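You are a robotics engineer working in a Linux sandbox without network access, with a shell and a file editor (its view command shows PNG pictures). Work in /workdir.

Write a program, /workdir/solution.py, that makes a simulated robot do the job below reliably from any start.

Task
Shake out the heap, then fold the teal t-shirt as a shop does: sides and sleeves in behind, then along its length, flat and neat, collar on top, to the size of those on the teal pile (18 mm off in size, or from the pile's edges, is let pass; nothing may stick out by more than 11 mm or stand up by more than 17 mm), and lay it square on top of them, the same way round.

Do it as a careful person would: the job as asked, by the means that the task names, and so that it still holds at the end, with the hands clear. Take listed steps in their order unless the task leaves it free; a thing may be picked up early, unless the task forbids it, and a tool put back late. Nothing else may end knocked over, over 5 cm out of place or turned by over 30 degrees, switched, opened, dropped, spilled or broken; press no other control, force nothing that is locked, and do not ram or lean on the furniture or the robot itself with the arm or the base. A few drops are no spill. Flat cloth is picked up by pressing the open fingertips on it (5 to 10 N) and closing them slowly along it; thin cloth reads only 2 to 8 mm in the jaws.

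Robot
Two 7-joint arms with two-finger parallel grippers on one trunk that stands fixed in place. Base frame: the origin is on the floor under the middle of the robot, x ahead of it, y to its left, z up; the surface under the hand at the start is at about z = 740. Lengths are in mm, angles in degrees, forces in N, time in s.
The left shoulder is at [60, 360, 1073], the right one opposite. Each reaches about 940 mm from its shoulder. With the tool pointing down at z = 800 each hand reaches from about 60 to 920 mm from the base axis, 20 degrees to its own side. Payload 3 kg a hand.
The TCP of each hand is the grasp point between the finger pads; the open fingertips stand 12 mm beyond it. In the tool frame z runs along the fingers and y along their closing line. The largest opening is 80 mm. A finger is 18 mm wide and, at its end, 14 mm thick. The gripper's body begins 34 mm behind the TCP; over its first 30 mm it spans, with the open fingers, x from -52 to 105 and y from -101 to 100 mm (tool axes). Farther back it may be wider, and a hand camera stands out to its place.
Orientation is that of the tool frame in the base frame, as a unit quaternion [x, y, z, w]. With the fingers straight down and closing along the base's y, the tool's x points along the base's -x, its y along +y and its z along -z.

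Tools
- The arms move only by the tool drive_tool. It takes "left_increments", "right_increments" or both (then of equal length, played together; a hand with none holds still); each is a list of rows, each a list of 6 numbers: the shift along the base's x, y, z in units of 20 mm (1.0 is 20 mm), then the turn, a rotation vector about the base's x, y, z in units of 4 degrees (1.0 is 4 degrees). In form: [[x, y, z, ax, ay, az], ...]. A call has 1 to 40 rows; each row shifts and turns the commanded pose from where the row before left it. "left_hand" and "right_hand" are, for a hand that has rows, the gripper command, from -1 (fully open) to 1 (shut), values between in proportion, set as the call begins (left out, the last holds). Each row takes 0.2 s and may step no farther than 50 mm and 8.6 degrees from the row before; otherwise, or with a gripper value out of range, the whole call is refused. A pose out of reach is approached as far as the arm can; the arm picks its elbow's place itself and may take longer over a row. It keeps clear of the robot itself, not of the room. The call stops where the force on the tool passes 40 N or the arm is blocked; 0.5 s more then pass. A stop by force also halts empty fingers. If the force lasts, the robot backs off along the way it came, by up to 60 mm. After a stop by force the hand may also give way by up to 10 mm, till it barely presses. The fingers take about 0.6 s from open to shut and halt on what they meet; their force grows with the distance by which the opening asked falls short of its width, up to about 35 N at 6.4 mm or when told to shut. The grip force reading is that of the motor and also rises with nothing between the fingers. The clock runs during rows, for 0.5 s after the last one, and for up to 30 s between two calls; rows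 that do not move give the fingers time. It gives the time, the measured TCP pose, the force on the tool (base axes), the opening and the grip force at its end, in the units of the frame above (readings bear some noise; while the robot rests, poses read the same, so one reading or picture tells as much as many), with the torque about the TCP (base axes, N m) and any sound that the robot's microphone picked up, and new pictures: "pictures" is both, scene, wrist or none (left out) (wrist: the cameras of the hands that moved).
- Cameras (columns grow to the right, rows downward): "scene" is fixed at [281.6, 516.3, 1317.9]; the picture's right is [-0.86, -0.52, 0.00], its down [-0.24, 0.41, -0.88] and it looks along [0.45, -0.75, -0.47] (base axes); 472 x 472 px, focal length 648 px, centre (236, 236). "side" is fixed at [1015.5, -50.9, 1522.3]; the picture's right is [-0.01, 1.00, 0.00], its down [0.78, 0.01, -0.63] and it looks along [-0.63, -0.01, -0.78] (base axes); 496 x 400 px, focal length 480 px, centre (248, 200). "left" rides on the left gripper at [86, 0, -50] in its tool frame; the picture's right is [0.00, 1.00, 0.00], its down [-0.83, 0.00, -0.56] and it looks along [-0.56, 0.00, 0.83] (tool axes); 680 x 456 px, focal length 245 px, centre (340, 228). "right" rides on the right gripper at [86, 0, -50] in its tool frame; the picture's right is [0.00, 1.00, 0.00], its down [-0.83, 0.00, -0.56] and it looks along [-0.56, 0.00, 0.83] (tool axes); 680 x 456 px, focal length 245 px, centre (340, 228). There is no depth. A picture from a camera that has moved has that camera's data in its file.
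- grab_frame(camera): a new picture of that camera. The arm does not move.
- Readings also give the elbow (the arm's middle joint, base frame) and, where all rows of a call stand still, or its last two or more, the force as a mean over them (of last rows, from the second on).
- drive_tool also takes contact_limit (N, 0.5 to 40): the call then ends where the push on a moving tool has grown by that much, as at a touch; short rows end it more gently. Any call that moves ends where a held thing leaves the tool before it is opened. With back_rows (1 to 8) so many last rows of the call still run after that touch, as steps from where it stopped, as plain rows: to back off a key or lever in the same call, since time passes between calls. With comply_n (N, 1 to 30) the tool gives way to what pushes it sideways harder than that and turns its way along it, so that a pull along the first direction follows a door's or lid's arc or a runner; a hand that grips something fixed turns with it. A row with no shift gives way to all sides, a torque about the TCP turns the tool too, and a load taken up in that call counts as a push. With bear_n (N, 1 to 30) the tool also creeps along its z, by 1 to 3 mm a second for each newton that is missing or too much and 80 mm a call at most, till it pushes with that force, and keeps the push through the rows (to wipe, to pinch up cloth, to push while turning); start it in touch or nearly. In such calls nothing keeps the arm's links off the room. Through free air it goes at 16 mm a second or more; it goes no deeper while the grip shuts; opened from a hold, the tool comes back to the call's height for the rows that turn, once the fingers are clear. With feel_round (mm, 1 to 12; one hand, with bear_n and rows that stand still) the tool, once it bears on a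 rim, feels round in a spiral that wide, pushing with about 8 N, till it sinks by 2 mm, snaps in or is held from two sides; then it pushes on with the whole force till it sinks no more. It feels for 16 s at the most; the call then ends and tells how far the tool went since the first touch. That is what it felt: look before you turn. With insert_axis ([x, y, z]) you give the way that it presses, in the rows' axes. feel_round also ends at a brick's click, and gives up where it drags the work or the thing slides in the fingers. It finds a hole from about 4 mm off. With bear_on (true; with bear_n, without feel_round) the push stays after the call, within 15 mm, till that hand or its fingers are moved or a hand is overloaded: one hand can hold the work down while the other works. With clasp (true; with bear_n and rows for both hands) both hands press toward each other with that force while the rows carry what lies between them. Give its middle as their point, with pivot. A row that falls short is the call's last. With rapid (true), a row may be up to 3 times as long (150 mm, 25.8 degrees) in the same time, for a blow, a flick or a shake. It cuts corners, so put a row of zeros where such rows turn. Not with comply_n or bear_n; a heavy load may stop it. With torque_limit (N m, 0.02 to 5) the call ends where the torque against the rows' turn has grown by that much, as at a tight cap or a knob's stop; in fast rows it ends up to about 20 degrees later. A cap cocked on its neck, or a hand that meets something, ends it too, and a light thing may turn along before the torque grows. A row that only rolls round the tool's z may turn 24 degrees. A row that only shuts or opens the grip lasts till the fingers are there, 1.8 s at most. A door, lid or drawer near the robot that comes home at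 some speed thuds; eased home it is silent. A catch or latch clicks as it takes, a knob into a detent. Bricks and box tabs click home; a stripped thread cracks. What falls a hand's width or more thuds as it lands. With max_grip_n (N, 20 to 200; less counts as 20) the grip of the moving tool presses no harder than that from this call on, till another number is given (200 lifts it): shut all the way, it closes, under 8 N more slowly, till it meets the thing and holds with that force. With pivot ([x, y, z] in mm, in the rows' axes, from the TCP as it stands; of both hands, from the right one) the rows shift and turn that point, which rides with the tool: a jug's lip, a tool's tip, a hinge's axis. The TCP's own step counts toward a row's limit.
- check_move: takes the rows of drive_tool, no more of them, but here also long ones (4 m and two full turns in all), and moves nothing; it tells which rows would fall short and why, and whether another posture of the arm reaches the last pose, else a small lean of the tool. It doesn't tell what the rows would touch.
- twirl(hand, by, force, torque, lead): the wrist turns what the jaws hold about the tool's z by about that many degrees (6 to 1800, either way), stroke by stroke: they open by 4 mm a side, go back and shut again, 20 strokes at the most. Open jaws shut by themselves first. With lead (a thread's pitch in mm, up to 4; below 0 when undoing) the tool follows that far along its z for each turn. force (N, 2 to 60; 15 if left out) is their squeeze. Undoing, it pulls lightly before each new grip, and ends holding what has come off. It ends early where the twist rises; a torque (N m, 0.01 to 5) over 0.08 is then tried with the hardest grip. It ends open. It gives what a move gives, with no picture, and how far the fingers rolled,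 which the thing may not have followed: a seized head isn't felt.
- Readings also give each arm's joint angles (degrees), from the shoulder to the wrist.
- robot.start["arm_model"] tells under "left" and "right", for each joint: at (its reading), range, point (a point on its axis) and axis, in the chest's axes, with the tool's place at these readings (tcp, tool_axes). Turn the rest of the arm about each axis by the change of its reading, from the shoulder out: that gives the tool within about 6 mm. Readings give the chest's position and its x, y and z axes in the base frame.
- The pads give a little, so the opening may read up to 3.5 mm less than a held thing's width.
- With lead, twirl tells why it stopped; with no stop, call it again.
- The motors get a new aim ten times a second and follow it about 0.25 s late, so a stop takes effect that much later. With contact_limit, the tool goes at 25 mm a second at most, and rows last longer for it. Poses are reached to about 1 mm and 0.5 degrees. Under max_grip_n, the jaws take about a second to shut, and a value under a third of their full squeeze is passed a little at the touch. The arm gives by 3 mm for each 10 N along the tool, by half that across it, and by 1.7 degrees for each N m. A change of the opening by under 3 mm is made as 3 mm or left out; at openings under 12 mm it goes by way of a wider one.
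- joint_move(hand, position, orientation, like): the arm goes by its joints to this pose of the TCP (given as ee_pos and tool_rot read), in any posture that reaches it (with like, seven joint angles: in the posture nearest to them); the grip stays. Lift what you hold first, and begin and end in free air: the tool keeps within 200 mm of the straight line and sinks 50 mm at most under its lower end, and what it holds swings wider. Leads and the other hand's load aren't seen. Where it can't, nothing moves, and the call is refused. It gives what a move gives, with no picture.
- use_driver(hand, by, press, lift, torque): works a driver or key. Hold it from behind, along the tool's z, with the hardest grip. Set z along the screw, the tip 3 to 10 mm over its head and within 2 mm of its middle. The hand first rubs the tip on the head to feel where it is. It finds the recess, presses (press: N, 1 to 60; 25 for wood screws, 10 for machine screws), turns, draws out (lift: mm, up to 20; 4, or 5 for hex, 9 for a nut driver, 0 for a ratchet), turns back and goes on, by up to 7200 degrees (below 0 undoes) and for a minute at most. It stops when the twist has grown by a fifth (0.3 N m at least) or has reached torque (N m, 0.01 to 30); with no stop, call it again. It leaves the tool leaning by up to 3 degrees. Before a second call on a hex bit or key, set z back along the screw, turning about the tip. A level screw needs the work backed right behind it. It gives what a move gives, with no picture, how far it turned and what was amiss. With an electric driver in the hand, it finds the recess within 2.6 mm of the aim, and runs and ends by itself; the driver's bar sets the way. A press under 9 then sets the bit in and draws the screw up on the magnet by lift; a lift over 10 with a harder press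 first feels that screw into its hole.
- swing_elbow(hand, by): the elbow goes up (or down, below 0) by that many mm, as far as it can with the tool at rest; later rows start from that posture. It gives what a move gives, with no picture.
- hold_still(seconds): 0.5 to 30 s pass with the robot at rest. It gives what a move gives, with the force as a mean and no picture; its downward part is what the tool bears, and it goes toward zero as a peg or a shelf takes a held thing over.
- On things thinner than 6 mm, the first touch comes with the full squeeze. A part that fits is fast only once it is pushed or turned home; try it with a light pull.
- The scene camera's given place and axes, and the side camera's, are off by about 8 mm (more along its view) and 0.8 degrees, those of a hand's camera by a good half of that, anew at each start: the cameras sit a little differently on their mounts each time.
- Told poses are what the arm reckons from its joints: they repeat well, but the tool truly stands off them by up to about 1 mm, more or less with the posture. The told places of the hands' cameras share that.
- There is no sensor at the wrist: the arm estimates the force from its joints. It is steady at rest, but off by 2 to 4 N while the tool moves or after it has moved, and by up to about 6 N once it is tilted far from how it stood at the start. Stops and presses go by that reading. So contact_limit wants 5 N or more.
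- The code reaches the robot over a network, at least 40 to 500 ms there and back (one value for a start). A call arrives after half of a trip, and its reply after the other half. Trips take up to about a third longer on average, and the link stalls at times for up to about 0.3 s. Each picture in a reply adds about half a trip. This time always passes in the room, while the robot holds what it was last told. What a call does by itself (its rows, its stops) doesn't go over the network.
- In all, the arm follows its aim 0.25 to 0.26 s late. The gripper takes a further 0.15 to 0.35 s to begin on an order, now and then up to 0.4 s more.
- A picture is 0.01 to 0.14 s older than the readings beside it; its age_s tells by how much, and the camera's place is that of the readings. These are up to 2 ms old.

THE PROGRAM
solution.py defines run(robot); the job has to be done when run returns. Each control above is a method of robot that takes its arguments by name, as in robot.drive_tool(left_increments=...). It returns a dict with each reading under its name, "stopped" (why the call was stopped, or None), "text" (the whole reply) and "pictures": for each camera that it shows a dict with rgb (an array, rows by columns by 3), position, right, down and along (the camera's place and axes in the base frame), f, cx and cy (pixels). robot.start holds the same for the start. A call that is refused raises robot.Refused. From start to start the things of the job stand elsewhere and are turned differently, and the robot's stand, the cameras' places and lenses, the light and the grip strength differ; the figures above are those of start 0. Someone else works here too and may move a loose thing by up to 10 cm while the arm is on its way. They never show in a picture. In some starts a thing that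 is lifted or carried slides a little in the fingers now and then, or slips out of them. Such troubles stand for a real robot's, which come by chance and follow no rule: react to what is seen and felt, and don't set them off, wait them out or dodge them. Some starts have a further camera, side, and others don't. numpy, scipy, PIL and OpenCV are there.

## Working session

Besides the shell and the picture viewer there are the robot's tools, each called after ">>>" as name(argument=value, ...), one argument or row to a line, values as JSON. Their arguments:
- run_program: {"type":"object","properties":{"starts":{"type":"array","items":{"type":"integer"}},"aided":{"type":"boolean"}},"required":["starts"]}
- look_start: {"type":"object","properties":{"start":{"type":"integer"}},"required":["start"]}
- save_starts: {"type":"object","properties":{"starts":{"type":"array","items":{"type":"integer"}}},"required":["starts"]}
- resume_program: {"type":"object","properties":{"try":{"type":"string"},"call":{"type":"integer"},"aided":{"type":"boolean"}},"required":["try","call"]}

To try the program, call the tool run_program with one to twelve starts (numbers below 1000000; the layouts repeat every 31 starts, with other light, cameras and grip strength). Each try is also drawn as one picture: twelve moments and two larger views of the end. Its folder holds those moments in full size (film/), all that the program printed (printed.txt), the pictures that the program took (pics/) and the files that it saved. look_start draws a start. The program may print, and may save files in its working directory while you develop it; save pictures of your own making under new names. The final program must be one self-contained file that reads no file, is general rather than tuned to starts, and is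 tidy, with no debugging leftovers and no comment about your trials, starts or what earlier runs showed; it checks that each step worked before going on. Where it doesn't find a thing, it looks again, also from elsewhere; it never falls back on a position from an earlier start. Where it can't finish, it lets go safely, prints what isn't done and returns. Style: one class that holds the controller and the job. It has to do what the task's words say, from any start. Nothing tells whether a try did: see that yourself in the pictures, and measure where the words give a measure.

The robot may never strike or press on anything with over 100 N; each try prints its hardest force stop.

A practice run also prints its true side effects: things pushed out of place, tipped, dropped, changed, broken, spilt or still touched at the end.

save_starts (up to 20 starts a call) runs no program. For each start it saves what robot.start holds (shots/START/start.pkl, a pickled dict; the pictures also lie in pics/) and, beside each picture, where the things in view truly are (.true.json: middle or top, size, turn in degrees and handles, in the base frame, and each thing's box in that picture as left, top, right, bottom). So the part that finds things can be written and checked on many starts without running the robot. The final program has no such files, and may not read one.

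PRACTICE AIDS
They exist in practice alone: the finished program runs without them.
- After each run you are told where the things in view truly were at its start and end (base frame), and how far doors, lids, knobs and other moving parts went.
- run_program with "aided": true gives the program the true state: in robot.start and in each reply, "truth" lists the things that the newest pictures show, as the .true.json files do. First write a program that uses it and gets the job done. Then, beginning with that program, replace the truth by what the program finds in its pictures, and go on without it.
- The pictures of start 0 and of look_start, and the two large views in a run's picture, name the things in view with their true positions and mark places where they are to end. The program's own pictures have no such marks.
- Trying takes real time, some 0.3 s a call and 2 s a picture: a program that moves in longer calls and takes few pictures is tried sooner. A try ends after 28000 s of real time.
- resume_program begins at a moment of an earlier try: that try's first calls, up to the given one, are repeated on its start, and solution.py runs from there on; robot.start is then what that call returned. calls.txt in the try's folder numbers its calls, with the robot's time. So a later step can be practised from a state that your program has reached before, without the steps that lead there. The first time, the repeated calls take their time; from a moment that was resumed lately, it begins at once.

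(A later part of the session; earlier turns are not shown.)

```bash
cd /workdir; cat dev/arm.py; cat dev/log.py; cat dev/exp.py
```

```text
class Arms:
    def __init__(self, robot):
        self.robot = robot
        self.read = robot.start
        model = robot.start["arm_model"]
        chest = np.array(robot.start["chest position"])
        self.shoulder = {h: chest + model[h]["point"][0] for h in HANDS}
        self.aim = {h: self.measured(h, 0.0) for h in HANDS}
        self.mount = {h: np.zeros(6) for h in HANDS}
        self.table_z = 740.0

    def measured(self, hand, near_yaw):
        turn = Rotation.from_quat(self.read[hand + "_tool_rot"])
        z = turn.apply([0, 0, 1])
        pose = np.r_[self.read[hand + "_ee_pos"], 0, unit(z[:2]) * np.degrees(np.arccos(np.clip(-z[2], -1, 1)))]
        yaw = (rotation(pose).inv() * turn).as_rotvec(degrees=True)[2]
        pose[3] = near_yaw + (-yaw - near_yaw + 180) % 360 - 180
        return pose

    def stretch(self, hand, pose):
        """How far the wrist is from the shoulder."""
        lean = np.radians(np.linalg.norm(pose[4:]))
        z = np.r_[np.sin(lean) * unit(pose[4:]), -np.cos(lean)]
        to = pose[:3] - 207 * z - self.shoulder[hand]
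        return np.hypot(to @ z, np.linalg.norm(to - (to @ z) * z) - 88)

    def outward(self, hand, point):
        return unit(np.asarray(point[:2]) - self.shoulder[hand][:2])

    def eased(self, hand, pose):
        """The pose, leaned outward (and at last drawn in) until the arm reaches it."""
        pose = np.array(pose, float)
        pose[2] = max(pose[2], self.table_z + 10)
        out = self.outward(hand, pose)
        side = 1 if hand == "right" else -1
        pose[3] = heading(out) + side * np.clip(side * (pose[3] - heading(out)), -108, 198)
        while self.stretch(hand, pose) > 713:
            if pose[4:] @ out < 50:
                pose[4:] += 0.25 * out
            else:
                pose[:2] -= 2 * out
        return pose

    def drive(self, rows, grip=None, **options):
        arguments = {h + "_increments": r for h, r in rows.items()}
        arguments.update({h + "_hand": float(np.clip(1 - w / 40, -1, 1)) for h, w in (grip or {}).items()})
        self.read = self.robot.drive_tool(**arguments, **options)
        return self.read

    def glide(self, paths, speed=48.0, grip=None, rest=0, rapid=False, **options):
        """Moves one hand or both, in step, through poses (x, y, z, yaw, lean x, lean y)."""
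        paths = {h: np.atleast_2d(np.array(p, float)) for h, p in paths.items()}
        legs = len(next(iter(paths.values())))
        speeds = np.broadcast_to(speed, legs)
        most = 25.0 if rapid else 8.4
        track = {h: [self.aim[h]] for h in paths}
        for leg in range(legs):
            ends = {h: (track[h][-1], self.eased(h, p[leg])) for h, p in paths.items()}
            count = max(1, *(int(np.ceil(np.linalg.norm((b - a)[:3]) / speeds[leg] - 1e-6)) for a, b in ends.values()))
            while True:
                part = {h: [a] + [self.eased(h, a + (b - a) * (i + 1) / count) for i in range(count)]
                        for h, (a, b) in ends.items()}
                steps = np.vstack([self.increments(p) for p in part.values()])
                excess = max(np.linalg.norm(steps[:, 3:], axis=1).max() * 4 / most,
                             np.linalg.norm(steps[:, :3], axis=1).max() * 20 / (149.5 if rapid else 49.8))
                if excess <= 1:
                    break
                count = max(count + 1, int(count * min(excess, 2)))
            for h in paths:
                track[h] += part[h][1:]
        for h in paths:
            track[h] += [track[h][-1]] * rest
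        total = len(track[h]) - 1
        if rapid:
            options["rapid"] = True
        for first in range(0, total, 40):
            last = min(first + 40, total)
            shown = options if last == total else {k: v for k, v in options.items() if k != "pictures"}
            reply = self.drive({h: self.increments(t[first:last + 1]).tolist() for h, t in track.items()}, grip, **shown)
            cut = bool(reply["stopped"]) or "out of reach" in reply["text"]
            for h in paths:
                self.aim[h] = track[h][last]
                now = self.measured(h, self.aim[h][3])
                if cut or np.linalg.norm((now - self.aim[h])[:3]) > 25:
                    self.aim[h] = now
            if cut:
                return False
        return True

    def reaches(self, paths):
        """Whether the arms can go through these poses, as far as the robot itself is in the way."""
        rows = {h + "_increments": self.increments([self.aim[h], *p]).tolist() for h, p in paths.items()}
        return "fall short" not in self.robot.check_move(**rows)["text"]

    @staticmethod
    def increments(track):
        track = np.array(track)
        turns = Rotation.concatenate([rotation(p) for p in track])
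        return np.c_[np.diff(track[:, :3], axis=0) / 20, (turns[1:] * turns[:-1].inv()).as_rotvec(degrees=True) / 4]

    def moved(self, hand, dx=0.0, dy=0.0, dz=0.0):
        return self.aim[hand] + [dx, dy, dz, 0, 0, 0]


import os, time, builtins, pickle
_log = open('log.txt', 'a')
def log(*a): builtins.print(*a, file=_log, flush=True)
def ints(v): return [int(round(a)) for a in np.ravel(v)]
START = int(os.getcwd().split('start')[-1].split('_')[0])
class Spy:
    def __init__(s, robot):
        s.r = robot; s.start = robot.start; s.Refused = robot.Refused; s.n = 0; s.t = robot.start['time_s']; s.truth = robot.start.get('truth'); s.pics = []
    def __getattr__(s, name):
        def f(**kw):
            t = time.time(); L = getattr(s.r, name)(**kw); s.n += 1
            hs = [h for h in HANDS if h + '_increments' in kw and name == 'drive_tool']
            import inspect
            tag = '/'.join([f.function for f in inspect.stack()[1:6] if f.function not in ('drive', 'glide', 'run', '<module>')][:2])
            if hs:
                log(f"#{s.n} {tag} r{len(kw[hs[0]+'_increments'])} t={L['time_s']} ({L['time_s']-s.t:.1f}/{time.time()-t:.0f})", *[f"{h[0]}:{ints(L[h+'_ee_pos'])} F{ints(L[h+'_contact_force'])} w{L[h+'_width']}" for h in hs])
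            else: log(f"#{s.n} {tag} {name}", L['text'][:160] if name == 'check_move' else '')
            s.t = L.get('time_s', s.t)
            for l in L['text'].split('\n'):
                if not any(l.startswith(a) for a in ('time_s', 'left_', 'right_', 'chest', 'left joints', 'right joints', 'stops so far')) and hs: log('     !', l[:260])
            if L.get('truth'):
                s.truth = L['truth']
                for t in s.truth:
                    if t['name'] == 'teal t-shirt' and kw.get('pictures'): log('      C', *[ints(p) for p in t['corners']], [int(np.linalg.norm(np.subtract(t['corners'][i][:2], t['corners'][i+1][:2]))) for i in (0, 1)]); log('      T', *[ints(p) for p in t['own_corners']], 'n', ints(t['neck']), t['lies_open'], t['top_z'], {k: v for k, v in t.items() if k not in ('name', 'corners', 'own_corners', 'neck', 'lies_open', 'top_z', 'centre', 'box')} or '')
            return L
        return f
    def shirt(s): return [t for t in s.truth if t['name'] == 'teal t-shirt'][0]
def snap(a, name, polys=(), pts=()):
    v = a.view
    pickle.dump((v.cam, v.z, v.origin + 520, list(polys), list(pts)), open(f'snap_{name}.pkl', 'wb'))
RUN = int(os.path.basename(os.getcwd()).split('_')[0]) if os.path.basename(os.getcwd())[0].isdigit() else int(os.environ.get('RUN', 0))
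def save(a, name):
    pickle.dump({k: v for k, v in a.__dict__.items() if k not in ('robot', 'view', 'read')}, open(f'state_{name}.pkl', 'wb')); log('STATE', name, a.robot.n)
def restore(robot, path, yaws=None):
    a = Arms.__new__(Arms); a.__dict__.update(pickle.load(open('/workdir/runs/' + path, 'rb')))
    a.robot = Spy(robot); a.read = robot.start
    a.aim = {h: a.measured(h, yaws[h] if yaws else a.aim[h][3]) for h in HANDS}
    return a
def tell(a, note='', cam='left'):
    r = a.robot.r.grab_frame(camera=cam); a.robot.n += 1
    for t in r.get('truth', []):
        if t['name'] == 'teal t-shirt':
            c = np.array(t['corners']); o = np.array(t['own_corners'])
            d = unit(a.aim['left'][:2] - a.aim['right'][:2]); mid = (a.aim['left'][:2] + a.aim['right'][:2]) / 2
            log('   @', note, 'across', ints(np.sort((c[:, :2] - mid) @ d)), 'hem', ints((o[:2, :2] - mid) @ d), 'cuffs', ints((o[2:, :2] - mid) @ d), ints(o[:, 2]), 'w', a.read['left_width'], a.read['right_width'])
def widths(a, frame):
    p = local(frame, a.outline); lo = p[:, 0].min(); out = []
    for u in range(15, 235, 25):
        v = p[abs(p[:, 0] - lo - u) < 3, 1]
        out.append(f'{v.min():.0f}/{v.max():.0f}' if len(v) else '-')
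    log('   widths', *out, 'length', int(p[:, 0].max() - lo), 'max', int(np.ptp(p[:, 1])))
def run(robot):
    a = restore(robot, '014_start94/state_4.pkl', {'left': 0, 'right': 180})
    pts = {h: a.aim[h][:2].copy() for h in HANDS}
    mid = (pts['left'] + pts['right']) / 2
    def step(d, z, pull=0, turn=0, roll=0):
        poses = a.pair({h: place(np.r_[mid - [0, d], turn], p - mid + unit(p - mid) * pull / 2) for h, p in pts.items()}, 740 + z)
        m = (poses['left'][:2] + poses['right'][:2]) / 2
        return {h: p + np.r_[0, 0, 0, 0, roll * unit(m - p[:2])] for h, p in poses.items()}
    def finish(pull=0, roll=0):
        a.follow([step(0, 250, pull, 0, roll), step(140, 112, pull, 0, roll), step(225, 48, pull, 0, roll), step(235, 40)], speed=(42, 42, 30, 14))
        a.let_go(HANDS, 50, 80)
        q = a.see_packet(np.r_[448, 140, 90.]); widths(a, np.r_[448, 140, 90.]); snap(a, '5', [place(a.packet, box(*a.packet_size))])
    k = RUN - 17
    if k == 0:
        a.follow([step(0, 60), step(0, 290)], speed=32, rest=1); tell(a, 'slow lift')
        a.follow([step(0, 290, -30)], speed=15, rest=1); tell(a, 'slack 30')
        a.follow([step(0, 290, 0)], speed=15, rest=1); tell(a, 'back')
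        a.follow([step(0, 290, 0, 0, 20)], speed=15, rest=1); tell(a, 'roll in 20')
        a.follow([step(0, 290, 0)], speed=15, rest=1); tell(a, 'back')
        a.follow([step(100, 290, 0, -45), step(200, 290, 0, -90)], speed=45, rest=1); tell(a, 'turned')
        a.follow([step(100, 290, 0, -45), step(0, 290)], speed=45, rest=1); tell(a, 'turned back')
        a.follow([step(0, 380)]); a.shake(HANDS, 1); tell(a, 'shaken')
        a.follow([step(0, 290, 14)], speed=30, rest=1); tell(a, 'tension 14')
        finish()
    if k == 1:
        a.follow([step(0, 60), step(0, 290)], speed=(32, 149), rapid=True, rest=1); tell(a, 'fast lift')
        finish()
```

```bash
cd /workdir; cat dev/job.py
```

```text
    # ---- hands on cloth ----

    def grip_pose(self, hand, point, closing, slack=0):
        """A pose with both fingertips level at a point, closing along a heading; None if out of reach."""
        azimuth = heading(self.outward(hand, point))
        side = 1 if hand == "right" else -1
        for off in sorted(np.arange(-slack, slack + 1, 5), key=abs):
            first = (side * (closing + off - 90 - azimuth) - 22) % 180 + 22
            yaw = azimuth + side * first
            camera = ray(yaw + 180)
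            out = camera @ self.outward(hand, point)
            for lean in range(0, 33 if out > 0 else 16):
                way = np.sign(out) * camera
                sin, cos = np.sin(np.radians(lean)), np.cos(np.radians(lean))
                pose = np.r_[np.asarray(point) - 12 * sin * way, self.table_z + 12 * cos + 6 * sin, yaw, lean * way]
                if self.stretch(hand, pose) < 710:
                    return pose
                if lean > 6 + 30 * abs(out):
                    break
        return None

    def pinch(self, poses, opening=70, thick=3.0, force=7):
        up = np.array([0, 0, 1, 0, 0, 0])
        paths = {h: [np.r_[self.aim[h][:2], max(self.aim[h][2], p[2] + 110), self.aim[h][3:]], p + 90 * up, p + (thick + 25) * up] for h, p in poses.items()}
        if all(self.aim[h][2] >= p[2] + 110 for h, p in poses.items()):
            paths = {h: p[1:] for h, p in paths.items()}
        self.glide(paths, grip={h: opening for h in poses}, rapid=True, speed=[90, 90, 35][-len(paths[next(iter(poses))]):], rest=1)
        for h in poses:
            self.aim[h] = self.measured(h, self.aim[h][3])
        self.glide({h: p + thick * up for h, p in poses.items()}, speed=13)
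        self.drive({h: [[0] * 6] for h in poses}, {h: 0 for h in poses}, bear_n=force)
        if self.read["stopped"]:
            self.drive({h: [[0] * 6] for h in poses}, {h: 0 for h in poses})
            force = 0
        for h in poses:
            self.aim[h] = self.measured(h, self.aim[h][3]) - 0.3 * force * up
        return self.holding(*poses)

    def holding(self, *hands):
        return all(self.read[h + "_width"] > 0.9 for h in hands)

    def let_go(self, hands, opening=50, rise=90):
        self.drive({h: [[0] * 6] for h in hands}, {h: opening for h in hands})
        self.glide({h: self.moved(h, dz=rise) for h in hands}, speed=45)

    def shake(self, hands, times=2):
        self.glide({h: [self.moved(h, dz=-90), self.aim[h]] * times for h in hands}, speed=95, rapid=True)

    # ---- looking ----

    def camera(self, hand):
        return corrected(self.read["pictures"][hand], self.mount[hand])

    def park(self, hand):
        side = 1 if hand == "left" else -1
        return np.array([470, side * 400, 1020, -side * 130, 0, 0], float)

    def overhead(self, hand, point, height):
        """The pose that puts a hand's camera above a point, looking down."""
        azimuth = heading(self.outward(hand, point))
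        yaw = np.clip(-180, azimuth - 200, azimuth - 150) if hand == "left" else np.clip(180, azimuth + 150, azimuth + 200)
        way = ray(yaw + 180)
        return np.r_[np.asarray(point) - 75 * way, self.table_z + height - 88, yaw, 34 * way]

    def look(self, hand, point, height=480, z=4, park=True):
        paths = {hand: self.overhead(hand, point, height)}
        other = HANDS[hand == "left"]
        if park:
            paths[other] = self.park(other)
        self.glide(paths, rapid=True, speed=100, rest=1, pictures="wrist", grip={h: 80 for h in paths})
        self.view = TopView(self.camera(hand), self.table_z + z, point)
        return self.view

    def shirt_outline(self, view):
        """The outline of the teal cloth that is not the pile."""
        corners = place(self.pile, box(*(self.pile_size + 36)))
        eye = view.cam["position"]
        shadow = [eye[:2] + (corners - eye[:2]) * (eye[2] - view.z) / (eye[2] - z) for z in (self.table_z, self.pile_z)]
        hull = cv2.convexHull(np.vstack(shadow).astype("f4"))[:, 0]
        found = view.outlines(view.teal & (1 - view.fill(hull)), 9000)
        return found[0] if found else None

    def survey(self):
        shots = []
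        for left, right in (([560, 250, 1200, 0, -12, 0], [540, -250, 1200, 0, -12, 0]),
                            ([600, 200, 1180, -90, 0, 15], [600, -200, 1180, 90, 0, -15]),
                            ([640, 130, 1000, -180, 20, -15], [600, -220, 1000, 175, 20, 0]),
                            ([600, 200, 1200, -180, 30, 0], [560, -220, 1200, 175, 30, 0])):
            self.glide({"left": left, "right": right}, rapid=True, speed=100, rest=1, pictures="wrist")
            shots += [(h, self.read["pictures"][h]) for h in HANDS]
        self.mount = calibrate(shots, self.table_z, (650, -50))
        cams = [corrected(cam, self.mount[h]) for h, cam in shots]
        self.pile_z = self.table_z + 38
        self.pile, self.pile_size, _, _ = find_pile(TopView(cams[-1], self.pile_z - 8, (650, -200)), (225, 200))
        heap = self.shirt_outline(TopView(cams[-2], self.table_z + 10, (650, 0)))
        self.edge = find_table([TopView(c, self.table_z, (600, 50), 600, 4) for c in cams[:4] + cams[6:]], heap.mean(0))
        return heap.mean(0)

    # ---- opening the shirt ----

    def tips(self, outline, reach=45):
        """(bluntness, point, outward direction) of an outline's corners, the sharpest first."""
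        points, _ = trace(outline, 3.0)
        k = int(reach / 3)
        hull = set(cv2.convexHull(points.astype("f4"), returnPoints=False)[:, 0])
        found = []
        for i in hull:
            a, b = unit(points[i - k] - points[i]), unit(points[(i + k) % len(points)] - points[i])
            found.append((np.degrees(np.arccos(np.clip(a @ b, -1, 1))), points[i], -unit(a + b)))
        kept = []
        for tip in sorted(found, key=lambda t: t[0]):
            if all(np.linalg.norm(tip[1] - t[1]) > 40 for t in kept):
                kept.append(tip)
        return kept

    def at(self, depth, side, z=None):
        """A place given by its depth from the table's edge and its way along that edge."""
        p = place(self.edge, (depth, side))
        return p if z is None else np.r_[p, self.table_z + z]

    def plan(self, top, skew=0):
        self.top, self.bottom = top, HANDS[top == "left"]
        self.s = s = 1 if top == "left" else -1
        self.near = self.edge[:2] @ ray(self.edge[2])
        self.right_end = max(local(self.edge, place(self.pile, box(*self.pile_size)))[:, 1].max() + 55, -130)
        self.depth = max(200, 600 - self.near)
        self.far = 850 - self.near
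        collar = self.right_end + 478 * (s > 0)
        self.work = np.r_[self.at(np.clip(285, 560 - self.near, 675 - self.near), collar), self.edge[2] - 90 * s]
        depth = max(20, 340 - self.near) + 102
        self.strip = np.r_[self.at(depth, collar + 40 + 2 * skew), self.edge[2] - 90 * s - skew]

    def diagonal(self, middle):
        first, second, s = self.top, self.bottom, self.s
        outline = self.shirt_outline(self.look(first, middle, 330, z=10))
        for _, tip, way in self.tips(outline):
            pose = self.grip_pose(first, tip - 22 * way, heading(way) + 90, 30)
            if pose is not None:
                break
        self.pinch({first: pose}, 80)
        yaw = self.aim[first][3]
        line = max(self.depth - 50, 130)
        start = max(self.right_end + 110, 30) if s > 0 else self.right_end + 370
        self.glide({first: [self.moved(first, dz=150), np.r_[self.at(line, start + 50 * s, 560), yaw, 0, 0]]}, rapid=True, speed=70)
        self.shake([first], 1)
        self.glide({first: [np.r_[self.at(line, start, 490), yaw, 0, 0], np.r_[self.at(line, start + 490 * s, 60 if s > 0 else 100), yaw, 0, 0]]})
        outline = self.shirt_outline(self.look(second, self.at(line, start + 70 * s), 330, park=False))
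        held = self.aim[first][:2]
        tip = outline[np.argmax(np.linalg.norm(outline - held, axis=1))]
        way = unit(tip - outline[np.linalg.norm(outline - tip, axis=1) < 45].mean(0))
        self.pinch({second: self.grip_pose(second, tip - 18 * way, heading(way) + 90, 45)}, 64)
        span = min(np.linalg.norm(self.aim["left"][:2] - self.aim["right"][:2]) + 55, 490)
        sides = {"right": self.right_end + 10, "left": self.right_end + 10 + span}
        end = max(self.depth - 150, 50)

        def pose(h, depth, z, slack=0):
            return np.r_[self.at(depth, sides[h] - (slack if h == "left" else 0), z), self.aim[h][3], 0, 0]

        self.glide({h: [self.moved(h, dz=90), pose(h, line + 50, 440)] for h in HANDS}, rapid=True, speed=60)
        self.shake(HANDS)
        self.glide({h: [pose(h, min(end + 370, self.far), 350), pose(h, end + 30, 40), pose(h, end, 22, 15)] for h in HANDS})
        self.let_go([first], 70)

    def see_shirt(self, shape=SHIRT, point=None, height=520, park=True, hand="left"):
        view = self.look(hand, place(self.work, (240, 0)) if point is None else point, height, park=park)
        self.outline = self.shirt_outline(view)
        self.shape = shape
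        self.frame, self.miss = match(shape, self.outline)
        self.face_up = any(cv2.pointPolygonTest(self.outline.astype("f4"), tuple(p), False) > 0 for _, p in view.prints())
        return np.mean(self.miss < 10)

    def spot(self, point, within=130):
        """Where a point of the pattern lies, going by the part of the outline round it; also the heading there."""
        model = trace(self.shape)
        weights = np.exp(-(np.linalg.norm(model[0] - point, axis=1) / within) ** 2) + 0.004
        frame = settle(model, self.outline, self.frame, (30, 20, 12, 8, 8), weights)[0]
        return place(frame, point), frame[2]

    def lay(self, ends, way, height, base, tension=0, shakes=0, lead=0):
        """Lifts what the hands hold, and lays it down in a direction until they stand at their ends (x, y, yaw)."""
        middle = np.mean([end[:2] for end in ends.values()], axis=0)

        def pose(h, back, z, pull):
            p = ends[h][:2] + unit(ends[h][:2] - middle) * pull / 2
            return np.r_[p - back * way, base + z, ends[h][2], 0, 0]

        run = height - 8 + lead
        low = bool(self.aim[next(iter(ends))][2] < base + 100)
        self.glide({h: [self.moved(h, dz=25)] * low + [pose(h, run, height, tension)] for h in ends}, speed=(25, 48)[not low:], rest=0 if shakes else 3)
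        if shakes:
            self.glide({h: self.moved(h, dz=30) for h in ends})
            self.shake(list(ends), shakes)
        self.glide({h: [pose(h, run * 0.4 + 8, height * 0.4 + 13, tension), pose(h, 22, 30, tension), pose(h, 14, 22, 0)] for h in ends}, speed=(42, 30, 14))

    def spread(self):
        side = np.sign(local(self.frame, self.aim[self.bottom][:2])[1])
        held = {self.top: np.array([60, side * 128]), self.bottom: np.array([462, side * 158])}
        self.pinch({self.top: self.grip_pose(self.top, self.spot(held[self.top])[0], self.frame[2] + 90, 90)}, 44)
        flip = 1 if self.face_up else -1
        turn = wrapped(self.work[2] - self.frame[2])
        ends = {h: np.r_[place(self.work, held[h] * [1, flip]), self.aim[h][3] + turn] for h in HANDS}
        self.glide({h: self.moved(h, dz=120) for h in HANDS})
        self.lay(ends, side * flip * across(ray(self.work[2])), 420, self.table_z, 14, 2, 25)
        self.let_go(HANDS, 50)

    # ---- folding ----

    def folded(self, near=None, far=None):
        return pattern(near, far) if self.s > 0 else pattern(far, near)

    def fold_first(self, crease):
        held = {self.top: np.array([46, self.s * crease]), self.bottom: np.array([464, self.s * crease])}
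        spots = {h: self.spot(held[h]) for h in HANDS}
        poses = {h: self.grip_pose(h, point, turn + 90, 20) for h, (point, turn) in spots.items()}
        self.pinch(poses, 44)
        ends = {h: np.r_[place(self.strip, held[h] * [1, -1]), poses[h][3] + wrapped(self.strip[2] - spots[h][1])] for h in HANDS}
        self.lay(ends, -self.s * across(ray(self.strip[2])), 385, self.table_z, 20, 1, 30)
        self.let_go(HANDS, 34, 70)

    def side_line(self, v, first=60, last=450):
        """The frame of the straight line through a folded side."""
        p = local(self.frame, trace(self.outline, 3.0)[0])
        p = p[(abs(p[:, 1] - v) < 45) & (p[:, 0] > first) & (p[:, 0] < last)]
        slope, offset = np.polyfit(p[:, 0], p[:, 1], 1)
        return np.r_[place(self.frame, (0, offset)), self.frame[2] + np.degrees(np.arctan(slope))]

    def fold_second(self, crease, width, cuff=(130, 238), arch=0.8, short=16):
        s = self.s
        line = self.side_line(-s * crease)
        points = {h: self.spot((u, s * v), 70)[0] for h, (u, v) in ((self.top, cuff), (self.bottom, (464, 148)))}
        way = -s * across(ray(line[2]))
        poses = {h: self.grip_pose(h, points[h], heading(way), 90) for h in HANDS}
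        self.pinch(poses, 36)
        paths = {}
        for h in HANDS:
            flap = s * local(line, points[h])[1] - width
            travel = 2 * flap - short
            paths[h] = [np.r_[points[h] + part * travel * way, self.table_z + max(rise * arch * flap + 14, low), poses[h][3], 0, 0]
                        for part, rise, low in ((0.15, 0.35, 30), (0.5, 1, 45), (0.85, 0.4, 38), (1, 0, 28))]
        self.glide(paths, speed=26)
        self.let_go(HANDS, 34, 70)

    def pair(self, points, z):
        """Poses of both hands at two points close together, leaned so that the far forearm passes the near wrist."""
        line = 90 + wrapped(heading(points["left"] - points["right"]) - 90)
        near, far = HANDS if line > 90 else HANDS[::-1]
        aside = across(self.outward(far, points[far])) * np.sign(line - 90)
        lack = max(195 - (points[near] - points[far]) @ aside, 0) / 3.5 * min(abs(line - 90) / 30, 1)
        leans = {near: -min(lack, 28) * aside, far: max(lack - 28, 0) * aside}
        return {h: np.r_[points[h], z, line - 180 * (h == "left"), leans[h]] for h in HANDS}

    def follow(self, steps, **options):
        return self.glide({h: [step[h] for step in steps] for h in HANDS}, **options)

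    def touching(self, hand, point, yaw):
        """The pose in which both fingertips touch the table at a point, leaned as far as the reach asks."""
        way = ray(yaw + 180) * np.sign(ray(yaw + 180) @ self.outward(hand, point))
        for lean in range(33):
            sin, cos = np.sin(np.radians(lean)), np.cos(np.radians(lean))
            pose = np.r_[point - 12 * sin * way, self.table_z + 12 * cos + 6 * sin, yaw, lean * way]
            if self.stretch(hand, pose) < 712:
                break
        return pose

    def corners(self, frame, half):
        """Which hand takes which of two points, to either side of a frame's axis."""
        points = place(frame, [(0, half), (0, -half)])
        return dict(zip(HANDS, points))

    def pinch_pair(self, points, opening, thick, force=7):
        """Pinches two points close together, the near one first."""
        poses = self.pair(points, self.table_z + thick + 40)
        near, far = HANDS if poses["right"][3] > 90 else HANDS[::-1]
        self.pinch({near: self.touching(near, points[near], poses[near][3])}, opening, thick, force)
        self.glide({near: [self.moved(near, dz=15), poses[near]]}, speed=25)
        self.pinch({far: self.touching(far, points[far], poses[far][3])}, opening, thick, force)
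        self.glide({far: self.moved(far, dz=20)}, speed=25)
        return self.holding(*HANDS)

    def end_of(self, axis, sign):
        """How far the seen cloth's end lies along an axis: its straight part, or the line of the collar's tips."""
        p = local(axis, self.outline)
        u = sign * p[abs(p[:, 1]) < 80, 0]
        return sign * np.percentile(u[u > u.max() - 35], 90)

    def fold_length(self, side):
        """Takes the strip's right end over to its left end, which is first drawn to a place along the table."""
        s = self.s
        axis = (self.side_line(-102) + self.side_line(102)) / 2
        axis[2] = self.edge[2] + 90 + wrapped(axis[2] - self.edge[2] + 90 * s)
        first, last = self.end_of(axis, -1), self.end_of(axis, 1)
        u = first + (52 if s < 0 else 26)
        p = local(axis, self.outline)
        v = p[abs(p[:, 0] - u - 15) < 10, 1]
        half, middle = (v.max() - v.min()) / 2 - 14, (v.max() + v.min()) / 2
        turn = axis[2] + 180 * (s > 0)

        def step(at, z):
            return self.pair(self.corners(np.r_[place(axis, (at, middle)), turn], half), self.table_z + z)

        self.pinch_pair(self.corners(np.r_[place(axis, (u, middle)), turn], half), 44, 8)
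        drag = max(local(self.edge, place(axis, (last, 0)))[1] - side, 0)
        if drag > 0:
            self.follow([step(u + 60 - drag / 2, 120), step(u + 100 - drag, 205)], speed=35)
            self.follow([step(last - drag - 215, 205)], speed=35, rest=1, pictures="wrist")
            self.view = TopView(self.camera("right"), self.table_z + 5, place(axis, (last - drag - 100, 0)))
            self.outline = self.shirt_outline(self.view)
            last = self.end_of(axis, 1)
        else:
            self.follow([step(u + 40, 60), step(last - 225, 195)], speed=35)
        end = last - (54 if s < 0 else 61)
        self.follow([step(end - 165, 195), step(end - 30, 62), step(end, 42)], speed=(35, 32, 16))
        self.let_go(HANDS, 44, 80)
        return np.r_[place(axis, (last - 110, 0)), axis[2]]

    def see_packet(self, guess):
        view = self.look("left", guess[:2], 400, z=14)
        self.outline = self.shirt_outline(view)
        self.packet, self.packet_size, share = square_up(self.outline, guess, (225, 205))
        return share

    def transfer(self, inset, opening, force, lean=20):
        p = local(self.packet, self.outline)
        tip, fold = self.end_of(self.packet, 1), -self.packet_size[0] / 2
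        u = tip - inset
        v = p[abs(p[:, 0] - u + 15) < 10, 1]
        half, middle = (v.max() - v.min()) / 2 - 15, (v.max() + v.min()) / 2
        turn = wrapped(self.packet[2] + 180 * (self.s > 0))
        self.pinch_pair(self.corners(np.r_[place(self.packet, (u, middle)), turn], half), opening, 18, force)
        length = u - fold
        top = self.pile_z + length + 40
        swing = wrapped(self.pile[2] - turn)
        self.follow([self.pair(self.corners(np.r_[place(self.packet, (u - d, middle)), turn + swing * part], half), z)
                     for d, part, z in ((30, 0, self.table_z + 80), (length - 40, 0, self.table_z + length + 20), (length - 40, 0.3, top), (length - 40, 0.65, top), (length - 40, 1, top))], speed=45)

        def laid(d, z, tilt):
            poses = self.pair(self.corners(np.r_[place(self.pile, (-116 + d, -middle * self.s)), self.pile[2]], half), self.pile_z + z)
            return {h: p + np.r_[0, 0, 0, 0, tilt * ray(self.pile[2])] for h, p in poses.items()}

        self.follow([laid(10, length + 40, 0)], speed=48, rest=3, pictures="wrist")
        self.follow([laid(15, length + 6, 0), laid(length * 0.5, length * 0.5 + 20, lean), laid(length - 18, 44, lean)], speed=28)
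        self.let_go(HANDS, 56, 80)
```

```bash
cd /workdir; cat dev/job_013.py
```

```text
    # ---- hands on cloth ----

    def grip_pose(self, hand, point, closing, slack=0):
        """A pose with both fingertips level at a point, closing along a heading; None if out of reach."""
        azimuth = heading(self.outward(hand, point))
        side = 1 if hand == "right" else -1
        for off in sorted(np.arange(-slack, slack + 1, 5), key=abs):
            first = (side * (closing + off - 90 - azimuth) - 22) % 180 + 22
            yaw = azimuth + side * first
            camera = ray(yaw + 180)
            out = camera @ self.outward(hand, point)
            for lean in range(0, 33 if out > 0 else 16):
                way = np.sign(out) * camera
                sin, cos = np.sin(np.radians(lean)), np.cos(np.radians(lean))
                pose = np.r_[np.asarray(point) - 12 * sin * way, self.table_z + 12 * cos + 6 * sin, yaw, lean * way]
                if self.stretch(hand, pose) < 710:
                    return pose
                if lean > 6 + 30 * abs(out):
                    break
        return None

    def pinch(self, poses, opening=70, thick=3.0, force=7):
        up = np.array([0, 0, 1, 0, 0, 0])
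        paths = {h: [np.r_[self.aim[h][:2], max(self.aim[h][2], p[2] + 110), self.aim[h][3:]], p + 90 * up, p + (thick + 25) * up] for h, p in poses.items()}
        if all(self.aim[h][2] >= p[2] + 110 for h, p in poses.items()):
            paths = {h: p[1:] for h, p in paths.items()}
        self.glide(paths, grip={h: opening for h in poses}, rapid=True, speed=[90, 90, 35][-len(paths[next(iter(poses))]):], rest=1)
        for h in poses:
            self.aim[h] = self.measured(h, self.aim[h][3])
        self.glide({h: p + thick * up for h, p in poses.items()}, speed=13)
        self.drive({h: [[0] * 6] for h in poses}, {h: 0 for h in poses}, bear_n=force)
        if self.read["stopped"]:
            self.drive({h: [[0] * 6] for h in poses}, {h: 0 for h in poses})
            force = 0
        for h in poses:
            self.aim[h] = self.measured(h, self.aim[h][3]) - 0.3 * force * up
        return self.holding(*poses)

    def holding(self, *hands):
        return all(self.read[h + "_width"] > 0.9 for h in hands)

    def let_go(self, hands, opening=50, rise=90):
        self.drive({h: [[0] * 6] for h in hands}, {h: opening for h in hands})
        self.glide({h: self.moved(h, dz=rise) for h in hands}, speed=45)

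    def shake(self, hands, times=2):
        self.glide({h: [self.moved(h, dz=-90), self.aim[h]] * times for h in hands}, speed=95, rapid=True)

    # ---- looking ----

    def camera(self, hand):
        return corrected(self.read["pictures"][hand], self.mount[hand])

    def park(self, hand):
        side = 1 if hand == "left" else -1
        return np.array([470, side * 400, 1020, -side * 130, 0, 0], float)

    def overhead(self, hand, point, height):
        """The pose that puts a hand's camera above a point, looking down."""
        azimuth = heading(self.outward(hand, point))
        yaw = np.clip(-180, azimuth - 200, azimuth - 150) if hand == "left" else np.clip(180, azimuth + 150, azimuth + 200)
        way = ray(yaw + 180)
        return np.r_[np.asarray(point) - 75 * way, self.table_z + height - 88, yaw, 34 * way]

    def look(self, hand, point, height=480, z=4, park=True):
        paths = {hand: self.overhead(hand, point, height)}
        other = HANDS[hand == "left"]
        if park:
            paths[other] = self.park(other)
        self.glide(paths, rapid=True, speed=100, rest=1, pictures="wrist", grip={h: 80 for h in paths})
        self.view = TopView(self.camera(hand), self.table_z + z, point)
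        return self.view

    def shirt_outline(self, view):
        """The outline of the teal cloth that is not the pile."""
        corners = place(self.pile, box(*(self.pile_size + 36)))
        eye = view.cam["position"]
        shadow = [eye[:2] + (corners - eye[:2]) * (eye[2] - view.z) / (eye[2] - z) for z in (self.table_z, self.pile_z)]
        hull = cv2.convexHull(np.vstack(shadow).astype("f4"))[:, 0]
        found = view.outlines(view.teal & (1 - view.fill(hull)), 9000)
        return found[0] if found else None

    def survey(self):
        shots = []
        for left, right in (([560, 250, 1200, 0, -12, 0], [540, -250, 1200, 0, -12, 0]),
                            ([600, 200, 1180, -90, 0, 15], [600, -200, 1180, 90, 0, -15]),
                            ([640, 130, 1000, -180, 20, -15], [600, -220, 1000, 175, 20, 0]),
                            ([600, 200, 1200, -180, 30, 0], [560, -220, 1200, 175, 30, 0])):
            self.glide({"left": left, "right": right}, rapid=True, speed=100, rest=1, pictures="wrist")
            shots += [(h, self.read["pictures"][h]) for h in HANDS]
        self.mount = calibrate(shots, self.table_z, (650, -50))
        cams = [corrected(cam, self.mount[h]) for h, cam in shots]
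        self.pile_z = self.table_z + 38
        self.pile, self.pile_size, _, _ = find_pile(TopView(cams[-1], self.pile_z - 8, (650, -200)), (225, 200))
        heap = self.shirt_outline(TopView(cams[-2], self.table_z + 10, (650, 0)))
        self.edge = find_table([TopView(c, self.table_z, (600, 50), 600, 4) for c in cams[:4] + cams[6:]], heap.mean(0))
        return heap.mean(0)

    # ---- opening the shirt ----

    def tips(self, outline, reach=45):
        """(bluntness, point, outward direction) of an outline's corners, the sharpest first."""
        points, _ = trace(outline, 3.0)
        k = int(reach / 3)
        hull = set(cv2.convexHull(points.astype("f4"), returnPoints=False)[:, 0])
        found = []
        for i in hull:
            a, b = unit(points[i - k] - points[i]), unit(points[(i + k) % len(points)] - points[i])
            found.append((np.degrees(np.arccos(np.clip(a @ b, -1, 1))), points[i], -unit(a + b)))
        kept = []
        for tip in sorted(found, key=lambda t: t[0]):
            if all(np.linalg.norm(tip[1] - t[1]) > 40 for t in kept):
                kept.append(tip)
        return kept

    def at(self, depth, side, z=None):
        """A place given by its depth from the table's edge and its way along that edge."""
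        p = place(self.edge, (depth, side))
        return p if z is None else np.r_[p, self.table_z + z]

    def plan(self):
        self.near = self.edge[:2] @ ray(self.edge[2])
        self.hem_side = max(local(self.edge, place(self.pile, box(*self.pile_size)))[:, 1].max() + 55, -130)
        self.depth = max(200, 600 - self.near)
        self.far = 850 - self.near
        self.work = np.r_[self.at(np.clip(285, 560 - self.near, 675 - self.near), self.hem_side + 478), self.edge[2] - 90]
        depth = max(20, 340 - self.near)
        for side in range(520, 300, -5):
            self.strip = np.r_[self.at(depth + 102, side), self.edge[2] - 90]
            if np.linalg.norm(place(self.strip, (239, 90)) - self.shoulder["right"][:2]) < 785:
                break

    def diagonal(self, middle):
        outline = self.shirt_outline(self.look("left", middle, 330, z=10))
        for _, tip, way in self.tips(outline):
            pose = self.grip_pose("left", tip - 22 * way, heading(way) + 90, 30)
            if pose is not None:
                break
        self.pinch({"left": pose}, 80)
        yaw = self.aim["left"][3]
        line = max(self.depth - 50, 130)
        start = max(self.hem_side + 110, 30)
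        self.glide({"left": [self.moved("left", dz=150), np.r_[self.at(line, start + 50, 560), yaw, 0, 0]]}, rapid=True, speed=70)
        self.shake(["left"], 1)
        self.glide({"left": [np.r_[self.at(line, start, 490), yaw, 0, 0], np.r_[self.at(line, start + 490, 60), yaw, 0, 0]]})
        outline = self.shirt_outline(self.look("right", self.at(line, start + 70), 330, park=False))
        held = self.aim["left"][:2]
        tip = outline[np.argmax(np.linalg.norm(outline - held, axis=1))]
        way = unit(tip - outline[np.linalg.norm(outline - tip, axis=1) < 45].mean(0))
        self.pinch({"right": self.grip_pose("right", tip - 18 * way, heading(way) + 90, 45)}, 64)
        span = min(np.linalg.norm(self.aim["left"][:2] - self.aim["right"][:2]) + 55, 490)
        sides = {"right": self.hem_side + 10, "left": self.hem_side + 10 + span}
        end = max(self.depth - 150, 50)

        def pose(h, depth, z, slack=0):
            return np.r_[self.at(depth, sides[h] - (slack if h == "left" else 0), z), self.aim[h][3], 0, 0]

        self.glide({h: [self.moved(h, dz=90), pose(h, line + 50, 440)] for h in HANDS}, rapid=True, speed=60)
        self.shake(HANDS)
        self.glide({h: [pose(h, min(end + 370, self.far), 350), pose(h, end + 30, 40), pose(h, end, 22, 15)] for h in HANDS})
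        self.let_go(["left"], 70)

    def see_shirt(self, shape=SHIRT, point=None, height=520, park=True):
        view = self.look("left", place(self.work, (240, 0)) if point is None else point, height, park=park)
        self.outline = self.shirt_outline(view)
        self.shape = shape
        self.frame, self.miss = match(shape, self.outline)
        self.face_up = any(cv2.pointPolygonTest(self.outline.astype("f4"), tuple(p), False) > 0 for _, p in view.prints())
        return np.mean(self.miss < 10)

    def spot(self, point, within=130):
        """Where a point of the pattern lies, going by the part of the outline round it; also the heading there."""
        model = trace(self.shape)
        weights = np.exp(-(np.linalg.norm(model[0] - point, axis=1) / within) ** 2) + 0.004
        frame = settle(model, self.outline, self.frame, (30, 20, 12, 8, 8), weights)[0]
        return place(frame, point), frame[2]

    def lay(self, ends, way, height, base, tension=0, shakes=0, lead=0):
        """Lifts what the hands hold, and lays it down in a direction until they stand at their ends (x, y, yaw)."""
        middle = np.mean([end[:2] for end in ends.values()], axis=0)

        def pose(h, back, z, lean, pull):
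            p = ends[h][:2] + unit(ends[h][:2] - middle) * pull / 2
            return np.r_[p - back * way, base + z, ends[h][2], -lean * way]

        run = height - 8 + lead
        low = bool(self.aim[next(iter(ends))][2] < base + 100)
        self.glide({h: [self.moved(h, dz=25)] * low + [pose(h, run, height, 0, tension)] for h in ends}, speed=(25, 48)[not low:], rest=0 if shakes else 3)
        if shakes:
            self.glide({h: self.moved(h, dz=30) for h in ends})
            self.shake(list(ends), shakes)
        self.glide({h: [pose(h, run * 0.4 + 8, height * 0.4 + 13, self.LEAN, tension), pose(h, 22, 30, self.LEAN, tension), pose(h, 14, 22, self.LEAN, 0)] for h in ends}, speed=(42, 30, 14))

    def spread(self, s):
        held = {"left": np.array([60, s * 128]), "right": np.array([462, s * 158])}
        self.pinch({"left": self.grip_pose("left", self.spot(held["left"])[0], self.frame[2] + 90, 90)}, 44)
        turn = (self.work[2] - self.frame[2] + 180) % 360 - 180
        ends = {h: np.r_[place(self.work, held[h]), self.aim[h][3] + turn] for h in HANDS}
        self.glide({h: self.moved(h, dz=120) for h in HANDS})
        lean, self.LEAN = self.LEAN, 0
        self.lay(ends, across(ray(self.work[2])), 420, self.table_z, 14, 2, 25)
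        self.LEAN = lean
        self.let_go(HANDS, 50)

    # ---- folding ----

    OPEN = 44
    LEAN = 0
    TENSION = 8
    INSET = 14

    def fold_near(self, crease):
        held = {"left": (46, -crease), "right": (464, -crease)}
        spots = {h: self.spot(held[h]) for h in HANDS}
        poses = {h: self.grip_pose(h, point, turn + 90, 20) for h, (point, turn) in spots.items()}
        self.pinch(poses, self.OPEN)
        ends = {h: np.r_[place(self.strip, held[h]), poses[h][3] + (self.strip[2] - spots[h][1] + 180) % 360 - 180] for h in HANDS}
        self.lay(ends, -across(ray(self.strip[2])), 385, self.table_z, self.TENSION, 1, 30)
        self.let_go(HANDS, 34, 70)

    def side_line(self, v, first=60, last=450):
        """The frame of the straight line through a folded side."""
        p = local(self.frame, trace(self.outline, 3.0)[0])
        p = p[(abs(p[:, 1] - v) < 45) & (p[:, 0] > first) & (p[:, 0] < last)]
        slope, offset = np.polyfit(p[:, 0], p[:, 1], 1)
        return np.r_[place(self.frame, (0, offset)), self.frame[2] + np.degrees(np.arctan(slope))]

    def fold_far(self, crease, width):
        line = self.side_line(-crease)
        points = {h: place(line, (local(line, self.spot((u, crease))[0])[0], width)) for h, u in (("left", 46), ("right", 464))}
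        way = across(ray(line[2]))
        poses = {h: self.grip_pose(h, points[h], heading(way), 20) for h in HANDS}
        self.pinch(poses, self.OPEN)
        self.lay({h: np.r_[points[h], poses[h][3]] for h in HANDS}, way, 188, self.table_z, self.TENSION)
        self.let_go(HANDS, 34, 70)

    def touching(self, point, yaw, lean):
        """The pose in which the fingertips touch the table at a point."""
        angle = np.radians(np.linalg.norm(lean))
        return np.r_[point - 12 * np.sin(angle) * unit(lean), self.table_z + 12 * np.cos(angle) + 6 * np.sin(angle), yaw, lean]

    def pair(self, frame, spots, z, yaws):
        """Poses for both hands at spots of a frame, leaned so that the right forearm passes the left wrist."""
        points = {h: place(frame, spots[h]) for h in HANDS}
        aside = across(self.outward("right", points["right"]))
        lack = max(195 - (points["left"] - points["right"]) @ aside, 0) / 3.5
        leans = {"left": -min(lack, 26) * aside, "right": max(lack - 26, 0) * aside}
        return {h: np.r_[points[h], z, yaws[h] + frame[2], leans[h]] for h in HANDS}

    def follow(self, steps, **options):
        return self.glide({h: [step[h] for step in steps] for h in HANDS}, **options)

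    def pinch_across(self, frame, spots, opening, thick):
        """Pinches two spots across the shirt, the near one first; the frame's axis points to the collar."""
        yaws = {"left": -90, "right": 90}
        self.pinch({"left": self.touching(place(frame, spots["left"]), frame[2] - 90, np.zeros(2))}, opening, thick)
        self.glide({"left": [self.moved("left", dz=20), self.pair(frame, spots, self.table_z + 50, yaws)["left"]]}, speed=25)
        for tilt in range(30):
            pose = self.touching(place(frame, spots["right"]), frame[2] + 90, tilt * ray(frame[2] - 90))
            if self.stretch("right", pose) < 712:
                break
        self.pinch({"right": pose}, opening, thick)
        self.glide({"right": self.moved("right", dz=20)}, speed=25)
        return yaws

    def middle_line(self):
        """The strip's middle, heading to the collar, with its two sides there."""
        frame = (self.side_line(-102) + self.side_line(102)) / 2
        p = local(frame, self.outline)
        u = (p[:, 0].min() + np.median(p[(p[:, 0] > p[:, 0].max() - 30) & (abs(p[:, 1]) < 80), 0])) / 2 + 2
        v = p[abs(p[:, 0] - u) < 20, 1]
        return np.r_[place(frame, (u, 0)), wrapped(frame[2] + 180)], -v.min(), -v.max()

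    def fold_length(self, path):
        frame, near, far = self.middle_line()
        spots = {"left": (0, near - 12), "right": (0, far + 12)}
        yaws = self.pinch_across(frame, spots, 52, 8)
        self.follow([self.pair(np.r_[place(frame, (-d, 0)), frame[2]], spots, self.table_z + z, yaws) for d, z in path], speed=32)
        self.let_go(HANDS, 50, 80)
        return np.r_[place(frame, (-path[-1][0] + 105, 0)), frame[2]]

    def see_packet(self, guess):
        view = self.look("left", guess[:2], 400, z=12)
        self.outline = self.shirt_outline(view)
        self.packet, self.packet_size, share = square_up(self.outline, guess, (230, 205))
        return share

    def transfer(self, inset, opening, lean):
        p = local(self.packet, self.outline)
        tip, fold = p[:, 0].max(), -self.packet_size[0] / 2
        u = fold + 236 - inset
        v = p[abs(p[:, 0] - u) < 10, 1]
        spots = {"left": (0, v.max() - 14), "right": (0, v.min() + 14)}
        frame = np.r_[place(self.packet, (u, 0)), wrapped(self.packet[2])]
        yaws = self.pinch_across(frame, spots, opening, 14)
        length = u - fold
        turn = wrapped(self.pile[2] - frame[2])
        top = self.pile_z + length + 30
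        steps = [self.pair(np.r_[place(frame, (-d, 0)), frame[2] + turn * part], spots, z, yaws)
                 for d, part, z in ((30, 0, self.table_z + 70), (length - 30, 0, self.table_z + length + 20), (length - 30, 0.3, top), (length - 30, 0.65, top), (length - 30, 1, top))]
        self.follow(steps, speed=45)
        centre = (spots["left"][1] + spots["right"][1]) / 2

        def laid(d, z, tilt):
            poses = self.pair(np.r_[place(self.pile, (-118 + d, -centre)), frame[2] + turn], spots, z, yaws)
            return {h: p + np.r_[0, 0, 0, 0, tilt * ray(self.pile[2])] for h, p in poses.items()}

        self.follow([laid(0, top, 0)], speed=48, rest=3)
        self.follow([laid(5, self.pile_z + length + 14, 0), laid(length * 0.5, self.pile_z + length * 0.5 + 22, lean), laid(length - 14, self.pile_z + 44, lean)], speed=28)
        self.let_go(HANDS, 60, 80)
```

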